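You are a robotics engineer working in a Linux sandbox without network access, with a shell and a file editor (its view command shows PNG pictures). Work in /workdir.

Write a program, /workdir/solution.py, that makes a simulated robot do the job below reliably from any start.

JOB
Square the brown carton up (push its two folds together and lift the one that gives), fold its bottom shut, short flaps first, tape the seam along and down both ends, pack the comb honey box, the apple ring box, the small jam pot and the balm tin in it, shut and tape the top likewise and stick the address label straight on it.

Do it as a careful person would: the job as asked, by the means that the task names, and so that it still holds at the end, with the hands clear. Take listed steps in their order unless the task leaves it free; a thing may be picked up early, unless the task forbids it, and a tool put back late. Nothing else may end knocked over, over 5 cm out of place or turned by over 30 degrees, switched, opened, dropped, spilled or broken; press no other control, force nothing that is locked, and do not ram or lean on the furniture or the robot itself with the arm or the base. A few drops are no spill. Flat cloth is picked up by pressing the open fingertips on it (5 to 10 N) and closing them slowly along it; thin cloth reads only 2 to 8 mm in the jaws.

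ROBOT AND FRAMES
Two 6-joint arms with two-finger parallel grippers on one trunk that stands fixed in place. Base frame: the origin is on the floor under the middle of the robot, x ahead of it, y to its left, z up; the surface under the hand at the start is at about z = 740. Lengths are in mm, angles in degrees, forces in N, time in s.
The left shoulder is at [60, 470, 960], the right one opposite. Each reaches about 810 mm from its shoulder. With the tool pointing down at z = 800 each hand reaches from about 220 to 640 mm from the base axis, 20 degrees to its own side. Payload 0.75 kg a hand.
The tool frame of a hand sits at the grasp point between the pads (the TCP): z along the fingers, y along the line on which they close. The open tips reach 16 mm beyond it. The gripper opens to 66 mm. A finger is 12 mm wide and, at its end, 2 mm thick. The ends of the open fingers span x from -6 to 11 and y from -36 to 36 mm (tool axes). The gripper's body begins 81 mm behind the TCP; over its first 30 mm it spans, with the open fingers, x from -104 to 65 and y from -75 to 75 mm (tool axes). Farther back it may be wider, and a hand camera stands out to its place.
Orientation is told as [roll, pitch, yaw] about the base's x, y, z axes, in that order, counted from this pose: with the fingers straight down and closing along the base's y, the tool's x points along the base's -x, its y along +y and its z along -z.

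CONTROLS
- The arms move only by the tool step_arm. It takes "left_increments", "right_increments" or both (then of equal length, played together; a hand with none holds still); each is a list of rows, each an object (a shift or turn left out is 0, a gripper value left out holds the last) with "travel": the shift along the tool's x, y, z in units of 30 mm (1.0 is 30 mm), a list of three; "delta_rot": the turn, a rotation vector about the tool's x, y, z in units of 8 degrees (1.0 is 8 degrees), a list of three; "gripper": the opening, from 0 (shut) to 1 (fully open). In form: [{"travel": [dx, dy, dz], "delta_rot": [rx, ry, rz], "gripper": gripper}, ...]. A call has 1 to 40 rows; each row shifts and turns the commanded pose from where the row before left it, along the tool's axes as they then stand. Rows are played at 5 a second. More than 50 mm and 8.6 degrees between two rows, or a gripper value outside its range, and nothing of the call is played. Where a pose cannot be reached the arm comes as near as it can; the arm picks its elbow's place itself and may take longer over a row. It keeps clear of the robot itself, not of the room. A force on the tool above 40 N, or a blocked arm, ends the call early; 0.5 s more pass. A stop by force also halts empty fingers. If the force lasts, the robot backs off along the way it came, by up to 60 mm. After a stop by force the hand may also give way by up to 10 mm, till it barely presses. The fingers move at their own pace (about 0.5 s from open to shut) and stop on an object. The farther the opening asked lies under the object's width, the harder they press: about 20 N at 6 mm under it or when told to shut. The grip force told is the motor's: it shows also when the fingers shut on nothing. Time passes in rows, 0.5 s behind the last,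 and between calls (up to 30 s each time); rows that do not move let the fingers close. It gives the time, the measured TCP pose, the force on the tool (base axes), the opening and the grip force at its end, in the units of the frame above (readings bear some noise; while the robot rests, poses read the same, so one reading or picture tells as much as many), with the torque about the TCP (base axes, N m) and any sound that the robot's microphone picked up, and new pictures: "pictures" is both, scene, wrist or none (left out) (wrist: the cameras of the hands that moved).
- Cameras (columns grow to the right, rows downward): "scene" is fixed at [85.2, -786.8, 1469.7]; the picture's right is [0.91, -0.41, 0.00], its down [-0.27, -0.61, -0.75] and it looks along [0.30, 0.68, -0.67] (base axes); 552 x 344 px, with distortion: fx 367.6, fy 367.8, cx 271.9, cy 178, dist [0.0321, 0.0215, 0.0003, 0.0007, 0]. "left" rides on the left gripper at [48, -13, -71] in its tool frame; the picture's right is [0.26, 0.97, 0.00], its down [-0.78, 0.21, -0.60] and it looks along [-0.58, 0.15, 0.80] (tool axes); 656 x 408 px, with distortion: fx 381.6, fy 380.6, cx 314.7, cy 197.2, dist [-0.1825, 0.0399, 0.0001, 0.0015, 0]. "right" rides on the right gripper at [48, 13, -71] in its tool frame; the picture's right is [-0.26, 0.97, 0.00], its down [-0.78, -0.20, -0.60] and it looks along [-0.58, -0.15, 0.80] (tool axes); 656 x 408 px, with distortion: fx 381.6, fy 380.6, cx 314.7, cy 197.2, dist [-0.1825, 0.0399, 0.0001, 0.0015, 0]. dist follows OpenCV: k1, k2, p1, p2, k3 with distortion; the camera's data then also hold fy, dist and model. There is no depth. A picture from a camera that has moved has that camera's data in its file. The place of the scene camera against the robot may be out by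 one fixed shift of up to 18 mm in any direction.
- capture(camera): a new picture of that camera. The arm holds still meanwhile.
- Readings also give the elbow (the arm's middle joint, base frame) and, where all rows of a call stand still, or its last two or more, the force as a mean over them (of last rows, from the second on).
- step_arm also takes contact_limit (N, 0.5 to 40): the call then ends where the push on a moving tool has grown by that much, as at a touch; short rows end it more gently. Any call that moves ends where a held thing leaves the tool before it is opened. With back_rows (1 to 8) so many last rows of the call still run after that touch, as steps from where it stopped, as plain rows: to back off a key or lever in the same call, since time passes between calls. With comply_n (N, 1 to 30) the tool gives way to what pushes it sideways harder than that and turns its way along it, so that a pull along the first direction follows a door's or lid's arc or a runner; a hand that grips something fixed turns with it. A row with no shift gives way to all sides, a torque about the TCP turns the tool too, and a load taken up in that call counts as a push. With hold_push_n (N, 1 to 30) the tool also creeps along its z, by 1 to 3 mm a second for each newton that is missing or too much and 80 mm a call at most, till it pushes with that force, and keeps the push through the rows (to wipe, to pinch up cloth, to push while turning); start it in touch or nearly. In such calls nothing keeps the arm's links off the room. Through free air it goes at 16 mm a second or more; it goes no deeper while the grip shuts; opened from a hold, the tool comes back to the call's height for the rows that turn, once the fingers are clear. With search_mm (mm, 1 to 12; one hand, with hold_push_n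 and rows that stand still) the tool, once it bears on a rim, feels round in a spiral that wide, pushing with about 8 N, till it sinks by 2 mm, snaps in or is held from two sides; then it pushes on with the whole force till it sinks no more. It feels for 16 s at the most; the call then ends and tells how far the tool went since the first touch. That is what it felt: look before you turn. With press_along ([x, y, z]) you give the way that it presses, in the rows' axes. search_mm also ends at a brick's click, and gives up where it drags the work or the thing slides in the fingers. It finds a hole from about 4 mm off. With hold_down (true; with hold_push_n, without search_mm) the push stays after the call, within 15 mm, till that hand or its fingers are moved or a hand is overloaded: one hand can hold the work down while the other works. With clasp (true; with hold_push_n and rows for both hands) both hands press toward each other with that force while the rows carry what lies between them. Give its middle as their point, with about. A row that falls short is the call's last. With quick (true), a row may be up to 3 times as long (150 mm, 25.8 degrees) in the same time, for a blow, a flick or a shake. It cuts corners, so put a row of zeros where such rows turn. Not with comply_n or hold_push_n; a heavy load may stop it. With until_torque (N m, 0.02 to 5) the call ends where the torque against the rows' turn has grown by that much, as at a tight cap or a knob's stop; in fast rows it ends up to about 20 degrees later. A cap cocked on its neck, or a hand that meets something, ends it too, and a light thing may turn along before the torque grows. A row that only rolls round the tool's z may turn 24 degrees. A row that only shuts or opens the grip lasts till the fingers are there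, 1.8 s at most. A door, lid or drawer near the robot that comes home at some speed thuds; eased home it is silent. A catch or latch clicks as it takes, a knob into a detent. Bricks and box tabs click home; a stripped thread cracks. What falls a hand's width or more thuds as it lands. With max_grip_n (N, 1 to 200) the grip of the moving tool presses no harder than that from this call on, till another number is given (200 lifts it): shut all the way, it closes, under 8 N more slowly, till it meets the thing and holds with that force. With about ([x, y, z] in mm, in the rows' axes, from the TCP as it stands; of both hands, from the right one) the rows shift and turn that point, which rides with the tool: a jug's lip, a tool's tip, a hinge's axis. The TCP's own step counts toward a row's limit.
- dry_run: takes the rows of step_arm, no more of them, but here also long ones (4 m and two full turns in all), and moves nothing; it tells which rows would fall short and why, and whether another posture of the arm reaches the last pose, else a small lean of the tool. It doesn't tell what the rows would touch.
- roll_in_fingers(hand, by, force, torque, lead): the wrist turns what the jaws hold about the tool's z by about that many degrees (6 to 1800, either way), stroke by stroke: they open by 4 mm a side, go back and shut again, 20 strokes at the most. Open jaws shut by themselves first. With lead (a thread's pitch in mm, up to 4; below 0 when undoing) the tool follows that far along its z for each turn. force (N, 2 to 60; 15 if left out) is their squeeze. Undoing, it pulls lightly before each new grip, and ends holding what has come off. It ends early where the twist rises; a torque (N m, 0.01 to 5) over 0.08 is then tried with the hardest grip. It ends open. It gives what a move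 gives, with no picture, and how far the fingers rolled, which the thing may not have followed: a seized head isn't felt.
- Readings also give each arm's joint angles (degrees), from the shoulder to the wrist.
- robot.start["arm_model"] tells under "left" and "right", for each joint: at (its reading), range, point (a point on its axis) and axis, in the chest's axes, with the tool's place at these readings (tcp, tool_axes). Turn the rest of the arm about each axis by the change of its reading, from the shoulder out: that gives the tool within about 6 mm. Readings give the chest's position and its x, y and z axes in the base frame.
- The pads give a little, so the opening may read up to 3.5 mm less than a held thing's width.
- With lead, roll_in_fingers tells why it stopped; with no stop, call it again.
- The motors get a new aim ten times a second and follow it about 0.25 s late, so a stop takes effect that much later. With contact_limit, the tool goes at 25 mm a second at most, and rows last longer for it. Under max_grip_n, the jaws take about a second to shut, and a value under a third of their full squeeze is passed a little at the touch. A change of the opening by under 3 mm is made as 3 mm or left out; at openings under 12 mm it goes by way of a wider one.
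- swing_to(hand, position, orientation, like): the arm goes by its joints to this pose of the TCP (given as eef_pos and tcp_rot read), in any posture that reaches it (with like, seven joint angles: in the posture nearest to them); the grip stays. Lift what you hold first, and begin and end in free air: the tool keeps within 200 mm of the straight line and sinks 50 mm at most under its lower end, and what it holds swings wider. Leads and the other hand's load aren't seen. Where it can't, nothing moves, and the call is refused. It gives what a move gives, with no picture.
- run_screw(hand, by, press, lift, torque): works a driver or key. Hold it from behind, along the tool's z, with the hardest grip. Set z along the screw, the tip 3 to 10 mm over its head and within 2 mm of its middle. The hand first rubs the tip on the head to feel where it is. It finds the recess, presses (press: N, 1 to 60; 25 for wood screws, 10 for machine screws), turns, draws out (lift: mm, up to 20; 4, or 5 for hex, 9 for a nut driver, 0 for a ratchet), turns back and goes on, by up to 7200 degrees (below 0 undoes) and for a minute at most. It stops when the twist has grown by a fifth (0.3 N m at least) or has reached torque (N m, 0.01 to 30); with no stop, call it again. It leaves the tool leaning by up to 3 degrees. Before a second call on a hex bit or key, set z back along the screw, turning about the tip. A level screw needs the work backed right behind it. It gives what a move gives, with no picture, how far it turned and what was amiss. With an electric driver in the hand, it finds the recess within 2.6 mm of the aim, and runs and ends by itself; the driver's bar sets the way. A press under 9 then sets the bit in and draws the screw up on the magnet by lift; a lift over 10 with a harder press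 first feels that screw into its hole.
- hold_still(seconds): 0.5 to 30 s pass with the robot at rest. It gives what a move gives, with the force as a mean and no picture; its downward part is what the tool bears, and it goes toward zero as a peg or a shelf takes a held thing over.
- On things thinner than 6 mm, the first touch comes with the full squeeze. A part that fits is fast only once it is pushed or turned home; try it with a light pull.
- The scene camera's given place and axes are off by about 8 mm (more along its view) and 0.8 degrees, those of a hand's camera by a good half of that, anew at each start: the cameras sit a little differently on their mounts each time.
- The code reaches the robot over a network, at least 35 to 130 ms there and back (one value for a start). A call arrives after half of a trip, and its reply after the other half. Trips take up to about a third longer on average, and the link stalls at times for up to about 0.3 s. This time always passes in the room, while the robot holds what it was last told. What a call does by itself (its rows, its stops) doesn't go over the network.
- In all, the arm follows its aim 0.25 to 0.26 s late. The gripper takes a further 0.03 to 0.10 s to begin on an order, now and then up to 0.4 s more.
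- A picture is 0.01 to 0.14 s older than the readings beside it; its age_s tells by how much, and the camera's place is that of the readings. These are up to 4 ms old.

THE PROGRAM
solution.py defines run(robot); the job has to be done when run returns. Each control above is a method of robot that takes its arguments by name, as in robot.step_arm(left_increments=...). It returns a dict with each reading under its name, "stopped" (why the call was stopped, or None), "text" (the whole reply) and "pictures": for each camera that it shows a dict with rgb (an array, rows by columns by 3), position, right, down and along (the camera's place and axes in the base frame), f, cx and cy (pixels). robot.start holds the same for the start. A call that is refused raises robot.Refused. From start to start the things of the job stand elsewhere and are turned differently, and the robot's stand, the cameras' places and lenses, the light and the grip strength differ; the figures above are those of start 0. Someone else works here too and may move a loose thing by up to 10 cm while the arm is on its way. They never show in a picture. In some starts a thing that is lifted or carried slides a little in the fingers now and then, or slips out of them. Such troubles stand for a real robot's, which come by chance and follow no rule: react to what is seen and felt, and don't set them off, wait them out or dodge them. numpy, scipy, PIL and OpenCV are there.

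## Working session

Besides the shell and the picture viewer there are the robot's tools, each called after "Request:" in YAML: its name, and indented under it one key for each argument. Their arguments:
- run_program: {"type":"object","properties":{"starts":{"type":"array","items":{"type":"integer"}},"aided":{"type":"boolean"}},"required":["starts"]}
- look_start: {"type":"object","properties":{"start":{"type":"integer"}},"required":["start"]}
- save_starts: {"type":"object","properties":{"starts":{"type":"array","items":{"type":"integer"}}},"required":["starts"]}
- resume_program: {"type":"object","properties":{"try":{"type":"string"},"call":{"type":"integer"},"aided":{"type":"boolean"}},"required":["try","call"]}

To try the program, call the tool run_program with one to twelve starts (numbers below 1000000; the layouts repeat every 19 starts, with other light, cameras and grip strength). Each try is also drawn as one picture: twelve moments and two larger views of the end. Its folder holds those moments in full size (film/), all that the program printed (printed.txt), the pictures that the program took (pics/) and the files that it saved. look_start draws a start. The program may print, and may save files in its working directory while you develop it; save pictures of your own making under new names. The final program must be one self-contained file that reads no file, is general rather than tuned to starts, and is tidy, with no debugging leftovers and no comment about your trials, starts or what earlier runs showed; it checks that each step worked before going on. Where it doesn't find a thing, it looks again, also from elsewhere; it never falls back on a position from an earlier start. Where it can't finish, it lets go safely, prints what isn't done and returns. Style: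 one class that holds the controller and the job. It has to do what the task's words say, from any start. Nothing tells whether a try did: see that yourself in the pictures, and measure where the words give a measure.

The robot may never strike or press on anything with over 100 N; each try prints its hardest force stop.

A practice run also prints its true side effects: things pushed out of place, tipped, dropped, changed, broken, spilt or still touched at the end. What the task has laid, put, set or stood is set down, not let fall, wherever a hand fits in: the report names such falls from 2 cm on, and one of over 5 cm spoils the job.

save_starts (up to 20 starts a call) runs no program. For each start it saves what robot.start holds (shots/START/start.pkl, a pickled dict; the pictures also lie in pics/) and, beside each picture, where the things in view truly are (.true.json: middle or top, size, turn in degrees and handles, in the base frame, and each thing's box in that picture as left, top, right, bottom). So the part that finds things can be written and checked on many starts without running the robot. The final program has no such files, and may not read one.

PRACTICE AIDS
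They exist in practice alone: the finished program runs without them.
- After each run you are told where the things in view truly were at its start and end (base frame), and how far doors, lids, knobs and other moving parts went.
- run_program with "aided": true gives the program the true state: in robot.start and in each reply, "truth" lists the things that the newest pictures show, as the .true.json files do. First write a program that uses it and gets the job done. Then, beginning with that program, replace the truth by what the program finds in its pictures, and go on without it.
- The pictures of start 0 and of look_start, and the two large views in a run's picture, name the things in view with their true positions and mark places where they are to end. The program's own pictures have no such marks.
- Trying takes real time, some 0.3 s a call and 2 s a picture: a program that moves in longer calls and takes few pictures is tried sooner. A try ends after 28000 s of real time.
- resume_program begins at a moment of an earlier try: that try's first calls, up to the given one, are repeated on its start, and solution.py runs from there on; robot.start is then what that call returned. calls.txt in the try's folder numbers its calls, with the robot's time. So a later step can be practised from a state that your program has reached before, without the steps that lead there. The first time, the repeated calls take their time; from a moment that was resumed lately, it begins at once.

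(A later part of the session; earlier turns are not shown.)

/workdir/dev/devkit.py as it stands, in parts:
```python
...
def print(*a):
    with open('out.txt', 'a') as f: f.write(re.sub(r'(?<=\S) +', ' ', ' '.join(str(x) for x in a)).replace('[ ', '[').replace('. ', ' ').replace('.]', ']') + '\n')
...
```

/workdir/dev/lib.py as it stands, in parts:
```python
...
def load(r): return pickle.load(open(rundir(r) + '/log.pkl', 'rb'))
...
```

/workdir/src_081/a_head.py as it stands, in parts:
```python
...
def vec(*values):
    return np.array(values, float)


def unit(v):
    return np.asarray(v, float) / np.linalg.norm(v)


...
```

```bash
cd /workdir; cat src/g_stand.py src/j_turn.py; cat runs/081_start145/printed.txt; sed -n 150,275p runs/081_start145/calls.txt | cut -c1-150 | head -70
```

```text
    # ---------------------------------------------------------------- standing the carton up

    def deck(self, position, axes, opening=None):
        """A pose from the standing carton's frame: x to its right, y to its back, z up from the upper long creases."""
        turned = np.column_stack([self.carton.axes[:, 0], self.carton.axes[:, 2], Z])
        return self.carton.middle + 51 * Z + turned @ position, turned @ axes, opening

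    def plan_stand_up(self):
        """The roomiest way to stand the lying carton on its far end by its upper near flap: room, poses and the carton after it."""
        middle, axes, square = self.carton.middle, self.carton.axes, self.carton.square
        standing = turn(Z, WORK_YAW) @ turn(X, -90)
        slant = 85 * vec(cos(square), 0, sin(square))
        pinch = vec(0, -112, slant[2] + 2)
        foot = 53 if self.carton.flaps[1].min() > 80 else 136
        corners = np.vstack([block((-120, 120), (-136, foot), [0]) + side * (slant + 3 * Z) for side in (-1, 1)])
        end = vec(*WORK_PLACE, TABLE + foot) + standing @ (85 * Z - slant)

        def way(pitch, swing):
            grasp, tilted = frame(turn(Z, swing) @ Y, x=turn(Z, swing) @ X), axes @ turn(X, -pitch)
            poses = [(middle + axes @ pinch + 11 * Z - back * (tilted @ grasp)[:, 2], tilted @ grasp, OPEN) for back in (60, 0)]
            for share in np.linspace(0, 1, 7):
                turned, centre = blend(tilted, standing, share), middle + (end - middle) * share
                centre[2] = TABLE + 25 * np.sqrt(share) - (corners @ turned.T)[:, 2].min()
                poses.append((centre + turned @ pinch, turned @ grasp, 0))
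            return poses + [(end + standing @ pinch - 2 * Z, standing @ grasp, 0)]

        best = -np.inf, None
        for swing, pitch in itertools.product((0, 15, -15, 30, -30, -38, -45), (8, 15, 22, 27)):
            if best[0] < 10:
                poses = way(pitch, swing)
                best = max(best, (self.leeway(None, poses, ['carton']) - max(0, pitch - 22), poses), key=lambda option: option[0])
        return *best, self.changed(middle=end, axes=standing)

    def stand_up(self):
        """Stand the lying carton up, and keep hold of its flap."""
        room, poses, standing = self.plan_stand_up()
        if room < -12:
            raise RuntimeError('there is no room to stand the carton up')
        self.park('left')
        self.travel('right', *poses[0])
        self.move(right=poses[1], speed=70)
        self.move(right=[(*poses[1][:2], 30), (*poses[2][:2], 16)], speed=60)
        self.grip('right', 0)
        self.move(right=poses[3:-1], speed=90, spin=25)
        self.move(right=poses[-1], speed=35, rest=2)
        self.note_carton(standing)

    def take_by_flap(self, side, tilt):
        """Pinch the standing carton's far or near flap from above."""
        def at(up):
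            slant = vec(cos(self.carton.square), sin(self.carton.square), 0)
            return self.deck(side * 87 * slant + (61 + up) * Z, frame(-Z, x=X) @ turn(Y, tilt), OPEN)

        self.travel('right', *at(70))
        self.move(right=at(0), speed=70)
        self.grip('right', 0)

    def hold_upright(self, sides):
        """True if the carton stands and the right hand holds it by a long flap on one of these sides."""
        before = self.carton
        if before.axes[2, 2] > .5:
            self.stand_up()
        else:
            self.perform(self.take_by_flap, sides, (0, 15, -15, 30, -30))
        if self.opening('right') > 1:
            return True
        self.release_flap(before, self.shape(np.r_[WORK_PLACE, before.middle[2]], before.axes, before.square, before.flaps))
        return False

    def release_flap(self, *or_else):
        self.grip('right', 40)
        position, axes = self.goal_pose('right')
        self.move(right=max(((position + 65 * Z + along * self.carton.axes[:, 0], axes) for along in (0, 30, 60, 90)),
                            key=lambda pose: min(8, self.leeway(right=pose, touch=['carton']))), speed=70)
        self.locate(*HANDS, or_else=or_else)

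    def square_up(self):
        """While the right hand holds the back, push the front past square so that it springs back to square."""
        first = self.carton.square
        middle = self.carton.middle + 85 * self.carton.axes @ vec(cos(first), 0, sin(first) - 1)

        def push(square, off=0):
            return tip(middle + self.carton.axes @ vec(-124 - 150 * cos(square) - off, -14, 85 - 150 * sin(square)), pointing(-90, 25), 0)

        self.travel('left', *push(first - 8, 25))
        self.move([push(square) for square in (80, 95, 110, 125)], speed=70, rest=5)
        self.move([push(square) for square in (110, 95, 88)] + [push(88, 30)], speed=60)
        self.shift('left', vec(0, 60, 60))
        self.note_carton(self.changed(middle=middle, square=90))

    def misplaced(self, slack):
        """How many times the slack, in mm and thirds of a degree, the standing carton is off its work place."""
        return max(np.linalg.norm(self.carton.middle[:2] - WORK_PLACE), 3 * abs(self.carton_yaw() - WORK_YAW)) / slack

    def straighten(self, *slacks):
        """Slide the carton, which the right hand holds by a flap, till it is within the slack of its work place."""
        for slack in slacks:
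            self.locate('left')
            if self.misplaced(slack) < 1:
                break
            carton, (position, axes) = self.carton, self.goal_pose('right')
            middle, turned = vec(*WORK_PLACE, carton.middle[2]), turn(Z, WORK_YAW - self.carton_yaw())
            self.move(right=(middle + turned @ (position - carton.middle), turned @ axes), speed=30, spin=10, rest=2)
            self.note_carton(self.changed(middle=middle, axes=turned @ carton.axes))

    def set_upright(self):
        """True once the open carton stands square on its work place."""
        lying, skewed = self.carton.axes[2, 2] > .5, self.carton.square < 78
        if lying or skewed or self.misplaced(17) > 1:
            if not self.hold_upright([1] if skewed else (-1, 1)):
                return False
            if skewed and not lying:
                self.straighten(45)
            if skewed:
                self.square_up()
            self.straighten(7, 11)
            self.release_flap()
        return self.carton.square >= 78 and self.misplaced(17) <= 1

    # ---------------------------------------------------------------- turning the carton over

    def plan_lay_down(self, place):
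        """The roomiest way to clasp the end walls and lay the carton on its back: room, place and each hand's poses.

        The hands stay about square to the walls, since only the fingers' very ends grip card.
        """
        start, end, first_yaw = self.carton.middle, vec(*place, TABLE + 89), self.carton_yaw()

        def clasp(side, roll, hinge, near, angle, gap=-10, up=0):
            share = angle / 90
            turned = turn(Z, first_yaw + (LYING_YAW - first_yaw) * share) @ turn(X, -angle)
            middle = start + (end - start) * share + Z * (up + 50 * sin(2 * angle))
            return tip(middle + turned @ vec(side * (124 + gap), -near, 10), turned @ frame(-side * X, x=Z) @ turn(Z, roll) @ turn(Y, hinge), 56)

        def way(hand, *style):
            poses = ([clasp(*style, 0, 28), clasp(*style, 0, 8), clasp(*style, 0)] + [clasp(*style, angle, up=25) for angle in range(0, 91, 15)]
                     + [clasp(*style, 90, up=2), clasp(*style, 90, 10), clasp(*style, 90, 30, 15)])
            return self.leeway(**{hand: poses}), poses

        carton = self.things.pop('carton')
        ways = [max((way(hand, side, roll, hinge, near) for roll in range(0, 360, 15) for hinge in (0, -5) for near in (42, 30)), key=lambda way: way[0])
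                for hand, side in zip(HANDS, (-1, 1))]
        self.things['carton'] = carton
        return min(ways[0][0], ways[1][0]), end, ways[0][1], ways[1][1]

    def nudge(self, by, hand, heading, pitch):
        """Turn the carton clockwise by some degrees, by a push on that hand's end of its near (left) or far (right) wall."""
        about, height = turn(Z, 180 * (hand == 'right')), self.carton.middle[2] + 51 - TABLE

        def at(out):
            return self.deck(*tip(about @ vec(-105, -89 - out, -height / 3), about @ pointing(heading, pitch), 0))

        self.travel(hand, *at(25))
        self.move(**{hand: [at(-5 - 3.4 * by), at(25)]}, speed=30)
        self.note_carton(self.changed(middle=self.carton.middle + about @ self.carton.axes[:, 2] * 2.4 * by, axes=turn(Z, -by) @ self.carton.axes))

    def turn_carton_to(self, yaw):
        """Nudge the standing carton round toward a yaw, if possible with the hand that also brings it nearer to its work place."""
        far = (self.carton.middle[:2] - WORK_PLACE) @ self.carton.axes[:2, 2] > 15
        self.perform(self.nudge, [np.clip(self.carton_yaw() - yaw, 5, 14)], HANDS[::-1] if far else HANDS, (20, 30, 10, 40, 0, -20), (45, 30, 60, 75, 90))
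        self.locate(*HANDS)

    def lay_down(self):
        """Lay the carton on its back, open end to the robot. False if it had to be turned first."""
        plans = []
        for place in LYING_PLACES:
            plans.append(self.plan_lay_down(place))
            if plans[-1][0] > 6:
                break
        room, end, left, right = max(plans, key=lambda plan: plan[0])
        if room < 3 and self.carton_yaw() > -76:
            self.turn_carton_to(-73)
            return False
        if room < -5:
            raise RuntimeError('there is no room to lay the carton down')
        self.travel('left', *left[0])
        self.travel('right', *right[0])
        self.move(left[1], right[1], speed=60, rest=1)
        self.settle(*HANDS)
        self.move(left[2], right[2], speed=25, rest=1)
        self.move(left[3:-3], right[3:-3], speed=70, spin=24)
        self.move(left[-3], right[-3], speed=30, rest=1)
        self.move(left[-2:], right[-2:], speed=40)
        self.note_carton(self.shape(end, turn(Z, LYING_YAW), 90, [[0] * 4, [90] * 4]))
        return True
Stopped: set upright keeps failing. Not done: turn carton over, pack goods, shut and tape top, put gun back, label carton
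150 469.1 s step_arm
151 473.9 s step_arm
152 481.4 s step_arm
153 483.2 s step_arm
154 484.4 s step_arm
155 486.4 s step_arm
156 488.0 s step_arm
157 489.9 s step_arm
158 492.1 s step_arm
159 496.8 s step_arm
160 502.4 s step_arm
161 502.5 s capture
162 508.0 s step_arm
163 511.8 s step_arm
164 521.7 s step_arm
165 527.3 s step_arm
166 528.9 s step_arm
167 530.1 s step_arm
168 531.4 s step_arm
169 532.6 s step_arm
170 534.6 s step_arm
171 535.5 s step_arm
172 536.3 s swing_to
173 537.1 s swing_to
174 541.6 s step_arm
175 544.0 s step_arm
176 549.3 s step_arm
177 552.5 s step_arm
178 552.6 s capture
179 557.2 s step_arm
180 565.5 s step_arm
181 567.5 s step_arm
182 569.3 s step_arm
183 571.1 s step_arm
184 575.7 s step_arm
185 577.3 s step_arm
186 578.1 s swing_to
187 578.9 s swing_to
188 580.7 s step_arm
189 582.7 s step_arm
190 586.7 s step_arm
191 589.8 s step_arm
192 589.9 s capture
193 593.4 s step_arm
194 595.6 s step_arm
195 596.4 s swing_to
196 597.2 s swing_to
197 599.2 s step_arm
198 601.0 s step_arm
199 603.0 s step_arm
200 606.1 s step_arm
201 608.9 s step_arm
202 609.0 s capture
203 612.1 s step_arm
204 614.4 s step_arm
205 615.2 s swing_to
206 616.1 s swing_to
207 618.1 s step_arm
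208 619.9 s step_arm
209 621.9 s step_arm
210 623.6 s step_arm
211 626.4 s step_arm
212 626.5 s capture
213 629.5 s step_arm
214 631.8 s step_arm
215 632.6 s swing_to
216 633.5 s swing_to
217 635.5 s step_arm
218 637.5 s step_arm
219 639.5 s step_arm
```

View /workdir/runs/081_start145/film.png

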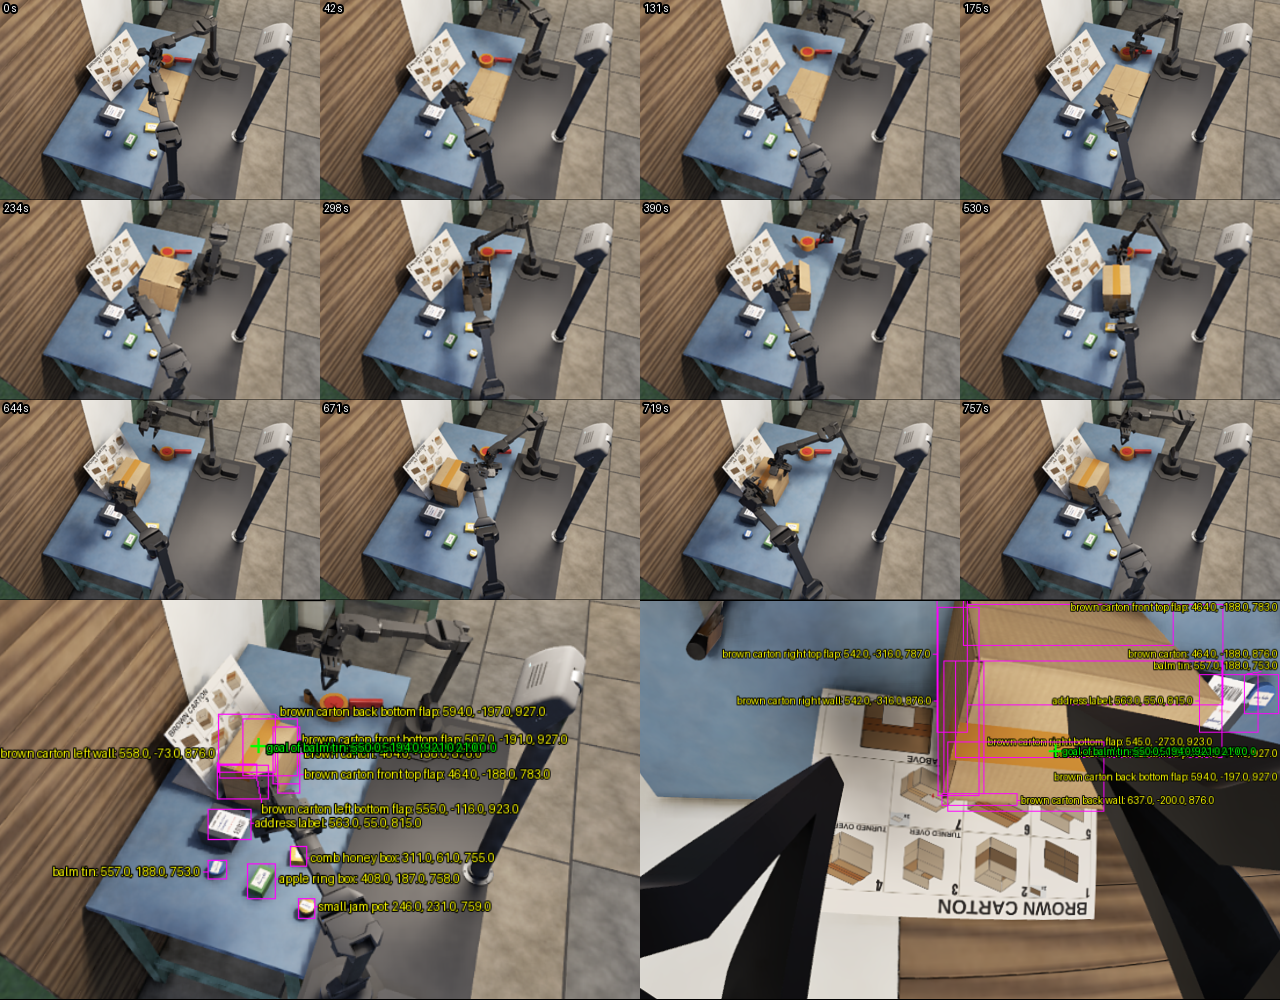

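```bash
cd /workdir/runs; for d in 078_start136 078_start137 078_start142 078_start144 081_start145 081_start154; do echo == $d; python3 - $d <<'EOF'
import sys, os
d = sys.argv[1]; L = [l.split() for l in open(d + '/calls.txt') if l[0].isdigit()]
P = {}
for f in os.listdir(d + '/pics'):
    if f.endswith('png'): P.setdefault(int(f.split('_')[0]), []).append(f.split('_')[1][0])
done = 0
for i in range(3, len(L) - 1):
    if L[i][3] == 'swing_to' and L[i + 1][3] == 'swing_to' and done < 2:
        done += 1; print(L[i][0], L[i][1], ' '.join(f"{float(L[j][1]) - float(L[j - 1][1]):.1f}{'W' * (L[j][3] == 'swing_to')}{''.join(P.get(int(L[j][0]), []))}" for j in range(i - 13, i + 8)))
EOF
done; cd ../dev; cat > t97.py <<'EOF'
from lib import *
import os
for d in sorted(glob.glob('/workdir/runs/0[78]*_start*')):
    if not os.path.exists(d + '/log.pkl'): continue
    D = pickle.load(open(d + '/log.pkl', 'rb')); m = [k for k in D['marks'] if k.startswith('lay_down')]
    if not m: continue
    n = pickle.loads(D['marks'][m[-1]])['_n']; L = [x for x in D['log'] if n - 4 <= x['n'] <= n and 'left_ft_force' in x['rep']]
    o = d[-12:]
    for x in L[:4]:
        r = x['rep']; a, b = vec(*r['left_eef_pos']), vec(*r['right_eef_pos']); u = unit(a - b)
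        o += f" | {np.linalg.norm(a - b):.0f} {np.linalg.norm(r['left_ft_force']):.0f},{np.linalg.norm(r['right_ft_force']):.0f} u{vec(*r['left_ft_force']) @ u:.0f},{-vec(*r['right_ft_force']) @ u:.0f}" + ' STOP' * bool(r.get('stopped'))
    print(o)
EOF
python3 t97.py
```

```text
== 078_start136
160 501.0 6.5 4.2 5.7 3.7 0.2 9.5 1.6 3.0 1.6 1.2 1.2 1.2 1.9 0.9W 0.8W 6.4 2.1 2.3 5.8 3.1 0.1
== 078_start137
43 128.9 1.2 1.2 1.8 1.4 1.4r 1.4 1.4 1.4 1.4rsl 1.4 1.6 1.2 2.9 0.7W 0.9W 1.4 2.4 2.0 2.9 3.7 0.1
113 309.1 1.2 5.2 3.0 4.7 3.6 0.1 4.9 2.4 1.8 2.6l 1.6sr 2.4 2.2l 0.8Wsr 0.9W 0.8 3.0 2.0l 3.4r 2.8s 1.8
== 078_start142
78 239.5 2.9l 4.5 3.5sr 0.1 5.1l 2.3sr 1.8 2.6 1.6 2.3l 2.2r 3.0 1.9s 0.8W 1.0W 0.8 3.4 2.8 1.7 3.6l 1.2
153 461.9 5.7 4.2 6.4 3.7 0.1 9.4 2.2 4.4 1.5 1.2 1.2 1.1 2.2 0.7W 0.8W 6.4 1.9 2.4 5.7 3.0 0.1
== 078_start144
178 542.7 3.7 6.5 4.2 5.6 3.8 0.0 9.5 1.5 3.9 1.5 1.2 1.1 2.0 0.7W 0.8W 6.3 2.0 2.3 5.6 3.1 0.0
== 081_start145
172 536.3 4.7 5.6 0.1 5.5 3.8 9.9 5.6 1.6 1.2 1.3 1.2 2.0 0.9 0.8W 0.8W 4.5 2.4 5.3 3.2 0.1 4.6
186 578.1 0.8W 4.5 2.4 5.3 3.2 0.1 4.6 8.3 2.0 1.8 1.8 4.6 1.6 0.8W 0.8W 1.8l 2.0r 4.0s 3.1l 0.1r 3.5
== 081_start154
176 539.3 5.6 4.9 5.7 3.7 0.1 10.0 1.5 3.8 1.6 1.1 1.2 2.0 0.8 0.8W 0.7W 4.2 2.3 5.7 2.9 0.1 4.5
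190 580.4 0.7W 4.2 2.3 5.7 2.9 0.1 4.5 8.4 1.9 1.8 1.7l 4.6r 1.5s 0.8Wl 0.8Wr 1.9 2.0 3.9l 3.0r 0.1 3.3s
/070_start42 | 295 7,10 u6,4 | 276 32,27 u31,26 | 272 19,12 u18,9 | 272 16,10 u15,7
/070_start52 | 301 7,5 u5,-1 | 283 33,26 u31,24 | 283 21,12 u20,9 | 283 20,11 u18,8
/070_start59 | 304 7,4 u7,-1 | 287 36,29 u35,27 | 284 18,10 u16,8 | 284 22,11 u19,9
/070_start60 | 308 8,8 u-6,-2 | 297 35,29 u34,27 | 295 23,13 u22,13 | 295 25,15 u23,13
/070_start68 | 298 8,11 u7,2 | 283 36,30 u35,28 | 279 18,12 u17,7 | 278 20,14 u17,10
/070_start69 | 306 10,10 u-8,4 | 290 39,29 u38,28 | 285 21,14 u20,10 | 285 21,14 u20,10
/070_start71 | 301 7,11 u2,5 | 283 31,26 u30,22 | 283 17,9 u15,6 | 283 19,9 u16,6
/070_start72 | 292 9,12 u8,4 | 275 36,30 u35,27 | 273 19,12 u17,8 | 274 23,17 u20,14
/070_start73 | 287 9,10 u-7,4 | 266 30,24 u30,22 | 264 17,11 u16,8 | 264 17,12 u16,9
/070_start74 | 304 10,9 u-8,3 | 288 38,31 u37,29 | 287 21,15 u19,11 | 287 25,13 u23,10
073_start114 | 305 12,9 u-9,3 | 290 39,31 u38,29 | 292 21,15 u19,13 | 292 23,13 u20,11
073_start119 | 301 9,11 u-6,6 | 284 39,29 u38,29 | 282 20,12 u18,7 | 281 19,12 u18,8
073_start132 | 292 8,11 u7,5 | 271 29,24 u28,22 | 270 19,10 u17,6 | 270 17,9 u16,6
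079_start133 | 305 11,10 u-8,4 | 290 38,30 u37,28 | 291 21,14 u20,10 | 291 22,13 u20,11
079_start136 | 310 11,9 u-8,3 | 297 40,32 u39,31 | 295 24,16 u23,14 | 295 26,19 u24,16
079_start137 | 294 9,6 u-8,1 | 276 34,27 u33,25 | 272 20,12 u19,9 | 273 23,14 u20,10
079_start138 | 301 6,9 u5,4 | 284 35,29 u34,28 | 281 21,13 u20,9 | 280 22,13 u20,9
079_start139 | 318 5,10 u4,5 | 318 6,4 u6,-3 | 278 18,11 u17,4 | 278 20,11 u18,6
079_start141 | 289 9,7 u-6,3 | 269 33,27 u32,24 | 270 18,11 u16,7 | 270 20,12 u17,9
079_start142 | 297 6,6 u1,-1 | 281 39,30 u38,28 | 281 23,14 u22,11 | 281 24,14 u22,11
079_start143 | 302 10,6 u-6,2 | 284 35,26 u34,24 | 284 21,13 u19,9 | 284 23,11 u20,8
079_start144 | 298 10,10 u-8,2 | 282 37,29 u36,28 | 279 22,15 u20,12 | 279 23,15 u21,12
080_start136 | 310 11,9 u-8,5 | 296 40,33 u38,32 | 295 22,15 u20,12 | 295 26,16 u23,14
080_start138 | 302 4,10 u-0,4 | 283 35,30 u34,28 | 282 17,11 u16,5 | 281 17,10 u15,5
080_start139 | 314 1,5 u1,-3 | 287 33,27 u31,26 | 278 21,12 u20,10 | 278 21,11 u20,8
080_start141 | 287 10,9 u-8,3 | 269 34,28 u33,26 | 269 23,14 u21,13 | 270 18,12 u16,8
080_start144 | 298 7,9 u6,3 | 283 37,30 u36,29 | 279 23,14 u21,11 | 279 20,14 u18,10
/080_start42 | 294 10,9 u-7,3 | 276 36,29 u35,27 | 272 16,11 u15,6 | 272 18,12 u15,9
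/080_start74 | 306 11,8 u-8,3 | 288 35,30 u34,28 | 287 23,13 u21,10 | 287 19,11 u17,8
```

```bash
cd /workdir; wc -l src/*.py; cat src/j_turn.py
```

```text
   214 src/a_head.py
   192 src/b_motion.py
    95 src/c_camera.py
   200 src/d_fit.py
   172 src/e_room.py
   240 src/e_survey.py
    93 src/f_open.py
   119 src/g_stand.py
    71 src/h_flaps.py
   299 src/i_tape.py
    67 src/j_turn.py
   184 src/k_pack.py
    63 src/l_label.py
    69 src/m_job.py
     4 src/z_tail.py
  2082 total

    # ---------------------------------------------------------------- turning the carton over

    def plan_lay_down(self, place):
        """The roomiest way to clasp the end walls and lay the carton on its back: room, place and each hand's poses.

        The hands stay about square to the walls, since only the fingers' very ends grip card.
        """
        start, end, first_yaw = self.carton.middle, vec(*place, TABLE + 89), self.carton_yaw()

        def clasp(side, roll, hinge, near, angle, gap=-10, up=0):
            share = angle / 90
            turned = turn(Z, first_yaw + (LYING_YAW - first_yaw) * share) @ turn(X, -angle)
            middle = start + (end - start) * share + Z * (up + 50 * sin(2 * angle))
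            return tip(middle + turned @ vec(side * (124 + gap), -near, 10), turned @ frame(-side * X, x=Z) @ turn(Z, roll) @ turn(Y, hinge), 56)

        def way(hand, *style):
            poses = ([clasp(*style, 0, 28), clasp(*style, 0, 8), clasp(*style, 0)] + [clasp(*style, angle, up=25) for angle in range(0, 91, 15)]
                     + [clasp(*style, 90, up=2), clasp(*style, 90, 10), clasp(*style, 90, 30, 15)])
            return self.leeway(**{hand: poses}), poses

        carton = self.things.pop('carton')
        ways = [max((way(hand, side, roll, hinge, near) for roll in range(0, 360, 15) for hinge in (0, -5) for near in (42, 30)), key=lambda way: way[0])
                for hand, side in zip(HANDS, (-1, 1))]
        self.things['carton'] = carton
        return min(ways[0][0], ways[1][0]), end, ways[0][1], ways[1][1]

    def nudge(self, by, hand, heading, pitch):
        """Turn the carton clockwise by some degrees, by a push on that hand's end of its near (left) or far (right) wall."""
        about, height = turn(Z, 180 * (hand == 'right')), self.carton.middle[2] + 51 - TABLE

        def at(out):
            return self.deck(*tip(about @ vec(-105, -89 - out, -height / 3), about @ pointing(heading, pitch), 0))

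        self.travel(hand, *at(25))
        self.move(**{hand: [at(-5 - 3.4 * by), at(25)]}, speed=30)
        self.note_carton(self.changed(middle=self.carton.middle + about @ self.carton.axes[:, 2] * 2.4 * by, axes=turn(Z, -by) @ self.carton.axes))

    def turn_carton_to(self, yaw):
        """Nudge the standing carton round toward a yaw, if possible with the hand that also brings it nearer to its work place."""
        far = (self.carton.middle[:2] - WORK_PLACE) @ self.carton.axes[:2, 2] > 15
        self.perform(self.nudge, [np.clip(self.carton_yaw() - yaw, 5, 14)], HANDS[::-1] if far else HANDS, (20, 30, 10, 40, 0, -20), (45, 30, 60, 75, 90))
        self.locate(*HANDS)

    def lay_down(self):
        """Lay the carton on its back, open end to the robot. False if it had to be turned first."""
        plans = []
        for place in LYING_PLACES:
            plans.append(self.plan_lay_down(place))
            if plans[-1][0] > 6:
                break
        room, end, left, right = max(plans, key=lambda plan: plan[0])
        if room < 3 and self.carton_yaw() > -76:
            self.turn_carton_to(-73)
            return False
        if room < -5:
            raise RuntimeError('there is no room to lay the carton down')
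        self.travel('left', *left[0])
        self.travel('right', *right[0])
        self.move(left[1], right[1], speed=60, rest=1)
        self.settle(*HANDS)
        self.move(left[2], right[2], speed=25, rest=1)
        self.move(left[3:-3], right[3:-3], speed=70, spin=24)
        self.move(left[-3], right[-3], speed=30, rest=1)
        self.move(left[-2:], right[-2:], speed=40)
        self.note_carton(self.shape(end, turn(Z, LYING_YAW), 90, [[0] * 4, [90] * 4]))
        return True
```

```bash
cd /workdir; cat src/l_label.py src/m_job.py src/z_tail.py
```

```text
    # ---------------------------------------------------------------- labelling

    def take_label(self, pitch, skew):
        """Pinch the end of the label that overhangs its feeder, and draw it off. False if the feeder has been moved."""
        x, y, heading = self.places['label feeder']

        def at(back, up, opening):
            return tip(vec(x, y, LABEL_TOP + up) - turn(Z, heading) @ X * (LABEL[0] / 2 - 12 + back), pointing(heading + skew, pitch, -90), opening)

        self.travel('left', *at(40, 10, 24))
        if not self.rehearsal and not self.still_there('label feeder', 'left'):
            return False
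        self.move(at(25, 0, 24), rest=1)
        self.settle('left')
        self.move(at(0, -1, 24), speed=30, rest=1)
        self.grip('left', 0)
        self.move([at(12, 2, 0), at(40, 15, 0), at(60, 130, 0)], speed=50)
        self.label_grip = turn(Y, 27 - pitch) @ pointing(skew, pitch, -90)
        self.load['left'] = [(3, 0, 45, 25), (3, 0, 85, 30)]
        return True

    def lay_label(self, heading, pitch, flip):
        """Lay the label along the far flap, its free end first; pin it with the right hand, let go and rub it down."""
        def left(slope, back=0, up=0, opening=0):
            reach = LABEL[0] - 12
            return self.deck(*tip(vec(LABEL[0] / 2 - reach * cos(slope) - back, 44, 5 + reach * sin(slope) + up), self.label_grip, opening))

        def right(along, up, opening=44):
            return self.deck(*tip(vec(along, 44, 3 + up), pointing(180 + heading, pitch, flip), opening, (3 + 5 * cos(flip), 0, 17)))

        def dabs(alongs, opening):
            return [right(along, up, opening) for along in alongs for up in (12, -6, -6, 12)]

        self.travel('left', *left(36, 0, 45))
        self.load['left'] = []
        self.move(left(36, 0, 12), rest=1)
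        self.settle('left', tolerance=1)
        self.move([left(slope) for slope in (36, 27, 18, 9, 2)], speed=30)
        self.travel('right', *right(42, 50))
        self.move(right=dabs((42, 4), 44)[:-1], speed=40)
        self.move([left(2, 0, 4, 10), left(2, 25, 5, 10), left(2, 70, 60, 10)], speed=30)
        self.move(right=[right(4, 12)] + dabs((-28, -47), 58) + dabs((-40, 0, 40), 16) + dabs((48, 26, -4), 58) + [right(0, 70)], speed=45)

    def label_on_carton(self, shots):
        """How surely the label is seen on the carton, and by how many degrees it is askew."""
        height = self.deck(2 * Z, Z)[0][2] - TABLE
        zones = [(height, 'white', (0, 0, 57, 38), None), (height, 'tinted', (0, 0, 63, 44), (0, 0, 57, 38))]
        score, place = self.match(shots, zones, self.deck(44 * Y, Z)[0][:2], (50, 40), self.carton_yaw() + np.arange(-24, 25.), 2.)
        return score, place[2] - self.carton_yaw()

    def stick_label(self):
        """True once the label is on the carton."""
        self.park('right')
        self.search('label feeder')
        if self.perform(self.take_label, (16, 20, 25, 30), (0, -8, 8, -16, 16, -24), touch=('label feeder',)):
            self.perform(self.lay_label, (0, 20, -20, 40, -40), (70, 55, 80), (0, 180))
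            self.park('left')
            score, askew = self.label_on_carton(self.locate(*HANDS))
            if score > .5 and abs(askew) > 6:
                print(f'The label is {abs(askew):.0f} degrees askew.')
            return score > .5
        return False

    # ---------------------------------------------------------------- the job

    @staticmethod
    def insist(step, *arguments):
        """Repeat a step till it has worked."""
        if not any(step(*arguments) for _ in range(7)):
            raise RuntimeError(step.__name__.replace('_', ' ') + ' keeps failing')

    def find_things(self):
        """True once the cameras are placed and all things are found."""
        for hand in HANDS:
            self.anchor(hand)
        shots = self.survey()
        flat = self.calibrate(shots)
        if flat is not None:
            self.note_carton(self.lying(*flat, 2))
            self.table = self.find_table(shots)
            for name in ('leaflet', 'label feeder', 'tape gun', *GOODS):
                self.search(name, shots)
        return flat is not None

    def square_carton(self):
        self.insist(self.find_things)
        self.insist(self.lay_gun_ready)
        self.insist(self.open_up)
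        self.insist(self.set_upright)

    def shut_and_tape_bottom(self):
        self.close_end()

    def turn_carton_over(self):
        self.insist(self.lay_down)
        self.locate(*HANDS)
        self.insist(self.set_upright)

    def shut_and_tape_top(self):
        self.close_end()

    def put_gun_back(self):
        self.insist(self.slide_gun, self.gun_home)

    def label_carton(self):
        self.insist(self.stick_label)

    def let_go(self):
        """Set down what the hands hold and take them away from everything."""
        for hand in HANDS:
            held = next((name for name in self.places if name not in self.things), None) if self.load[hand] else None
            try:
                if held in GOODS:
                    self.set_down(hand, held, self.places[held], self.style)
                elif held:
                    self.put_gun_down()
                self.grip(hand, OPEN, max_grip_n=200)
                self.park(hand)
            except (RuntimeError, self.robot.Refused) as trouble:
                print(f'The {hand} hand stays where it is: {trouble}')

    def run(self):
        steps = [self.square_carton, self.shut_and_tape_bottom, self.turn_carton_over, self.pack_goods,
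                 self.shut_and_tape_top, self.put_gun_back, self.label_carton]
        try:
            while steps:
                steps[0]()
                steps.pop(0)
        except (RuntimeError, self.robot.Refused) as trouble:
            print(f'Stopped: {trouble}. Not done:', ', '.join(step.__name__.replace('_', ' ') for step in steps))
        self.let_go()


def run(robot):
    CartonJob(robot).run()
```

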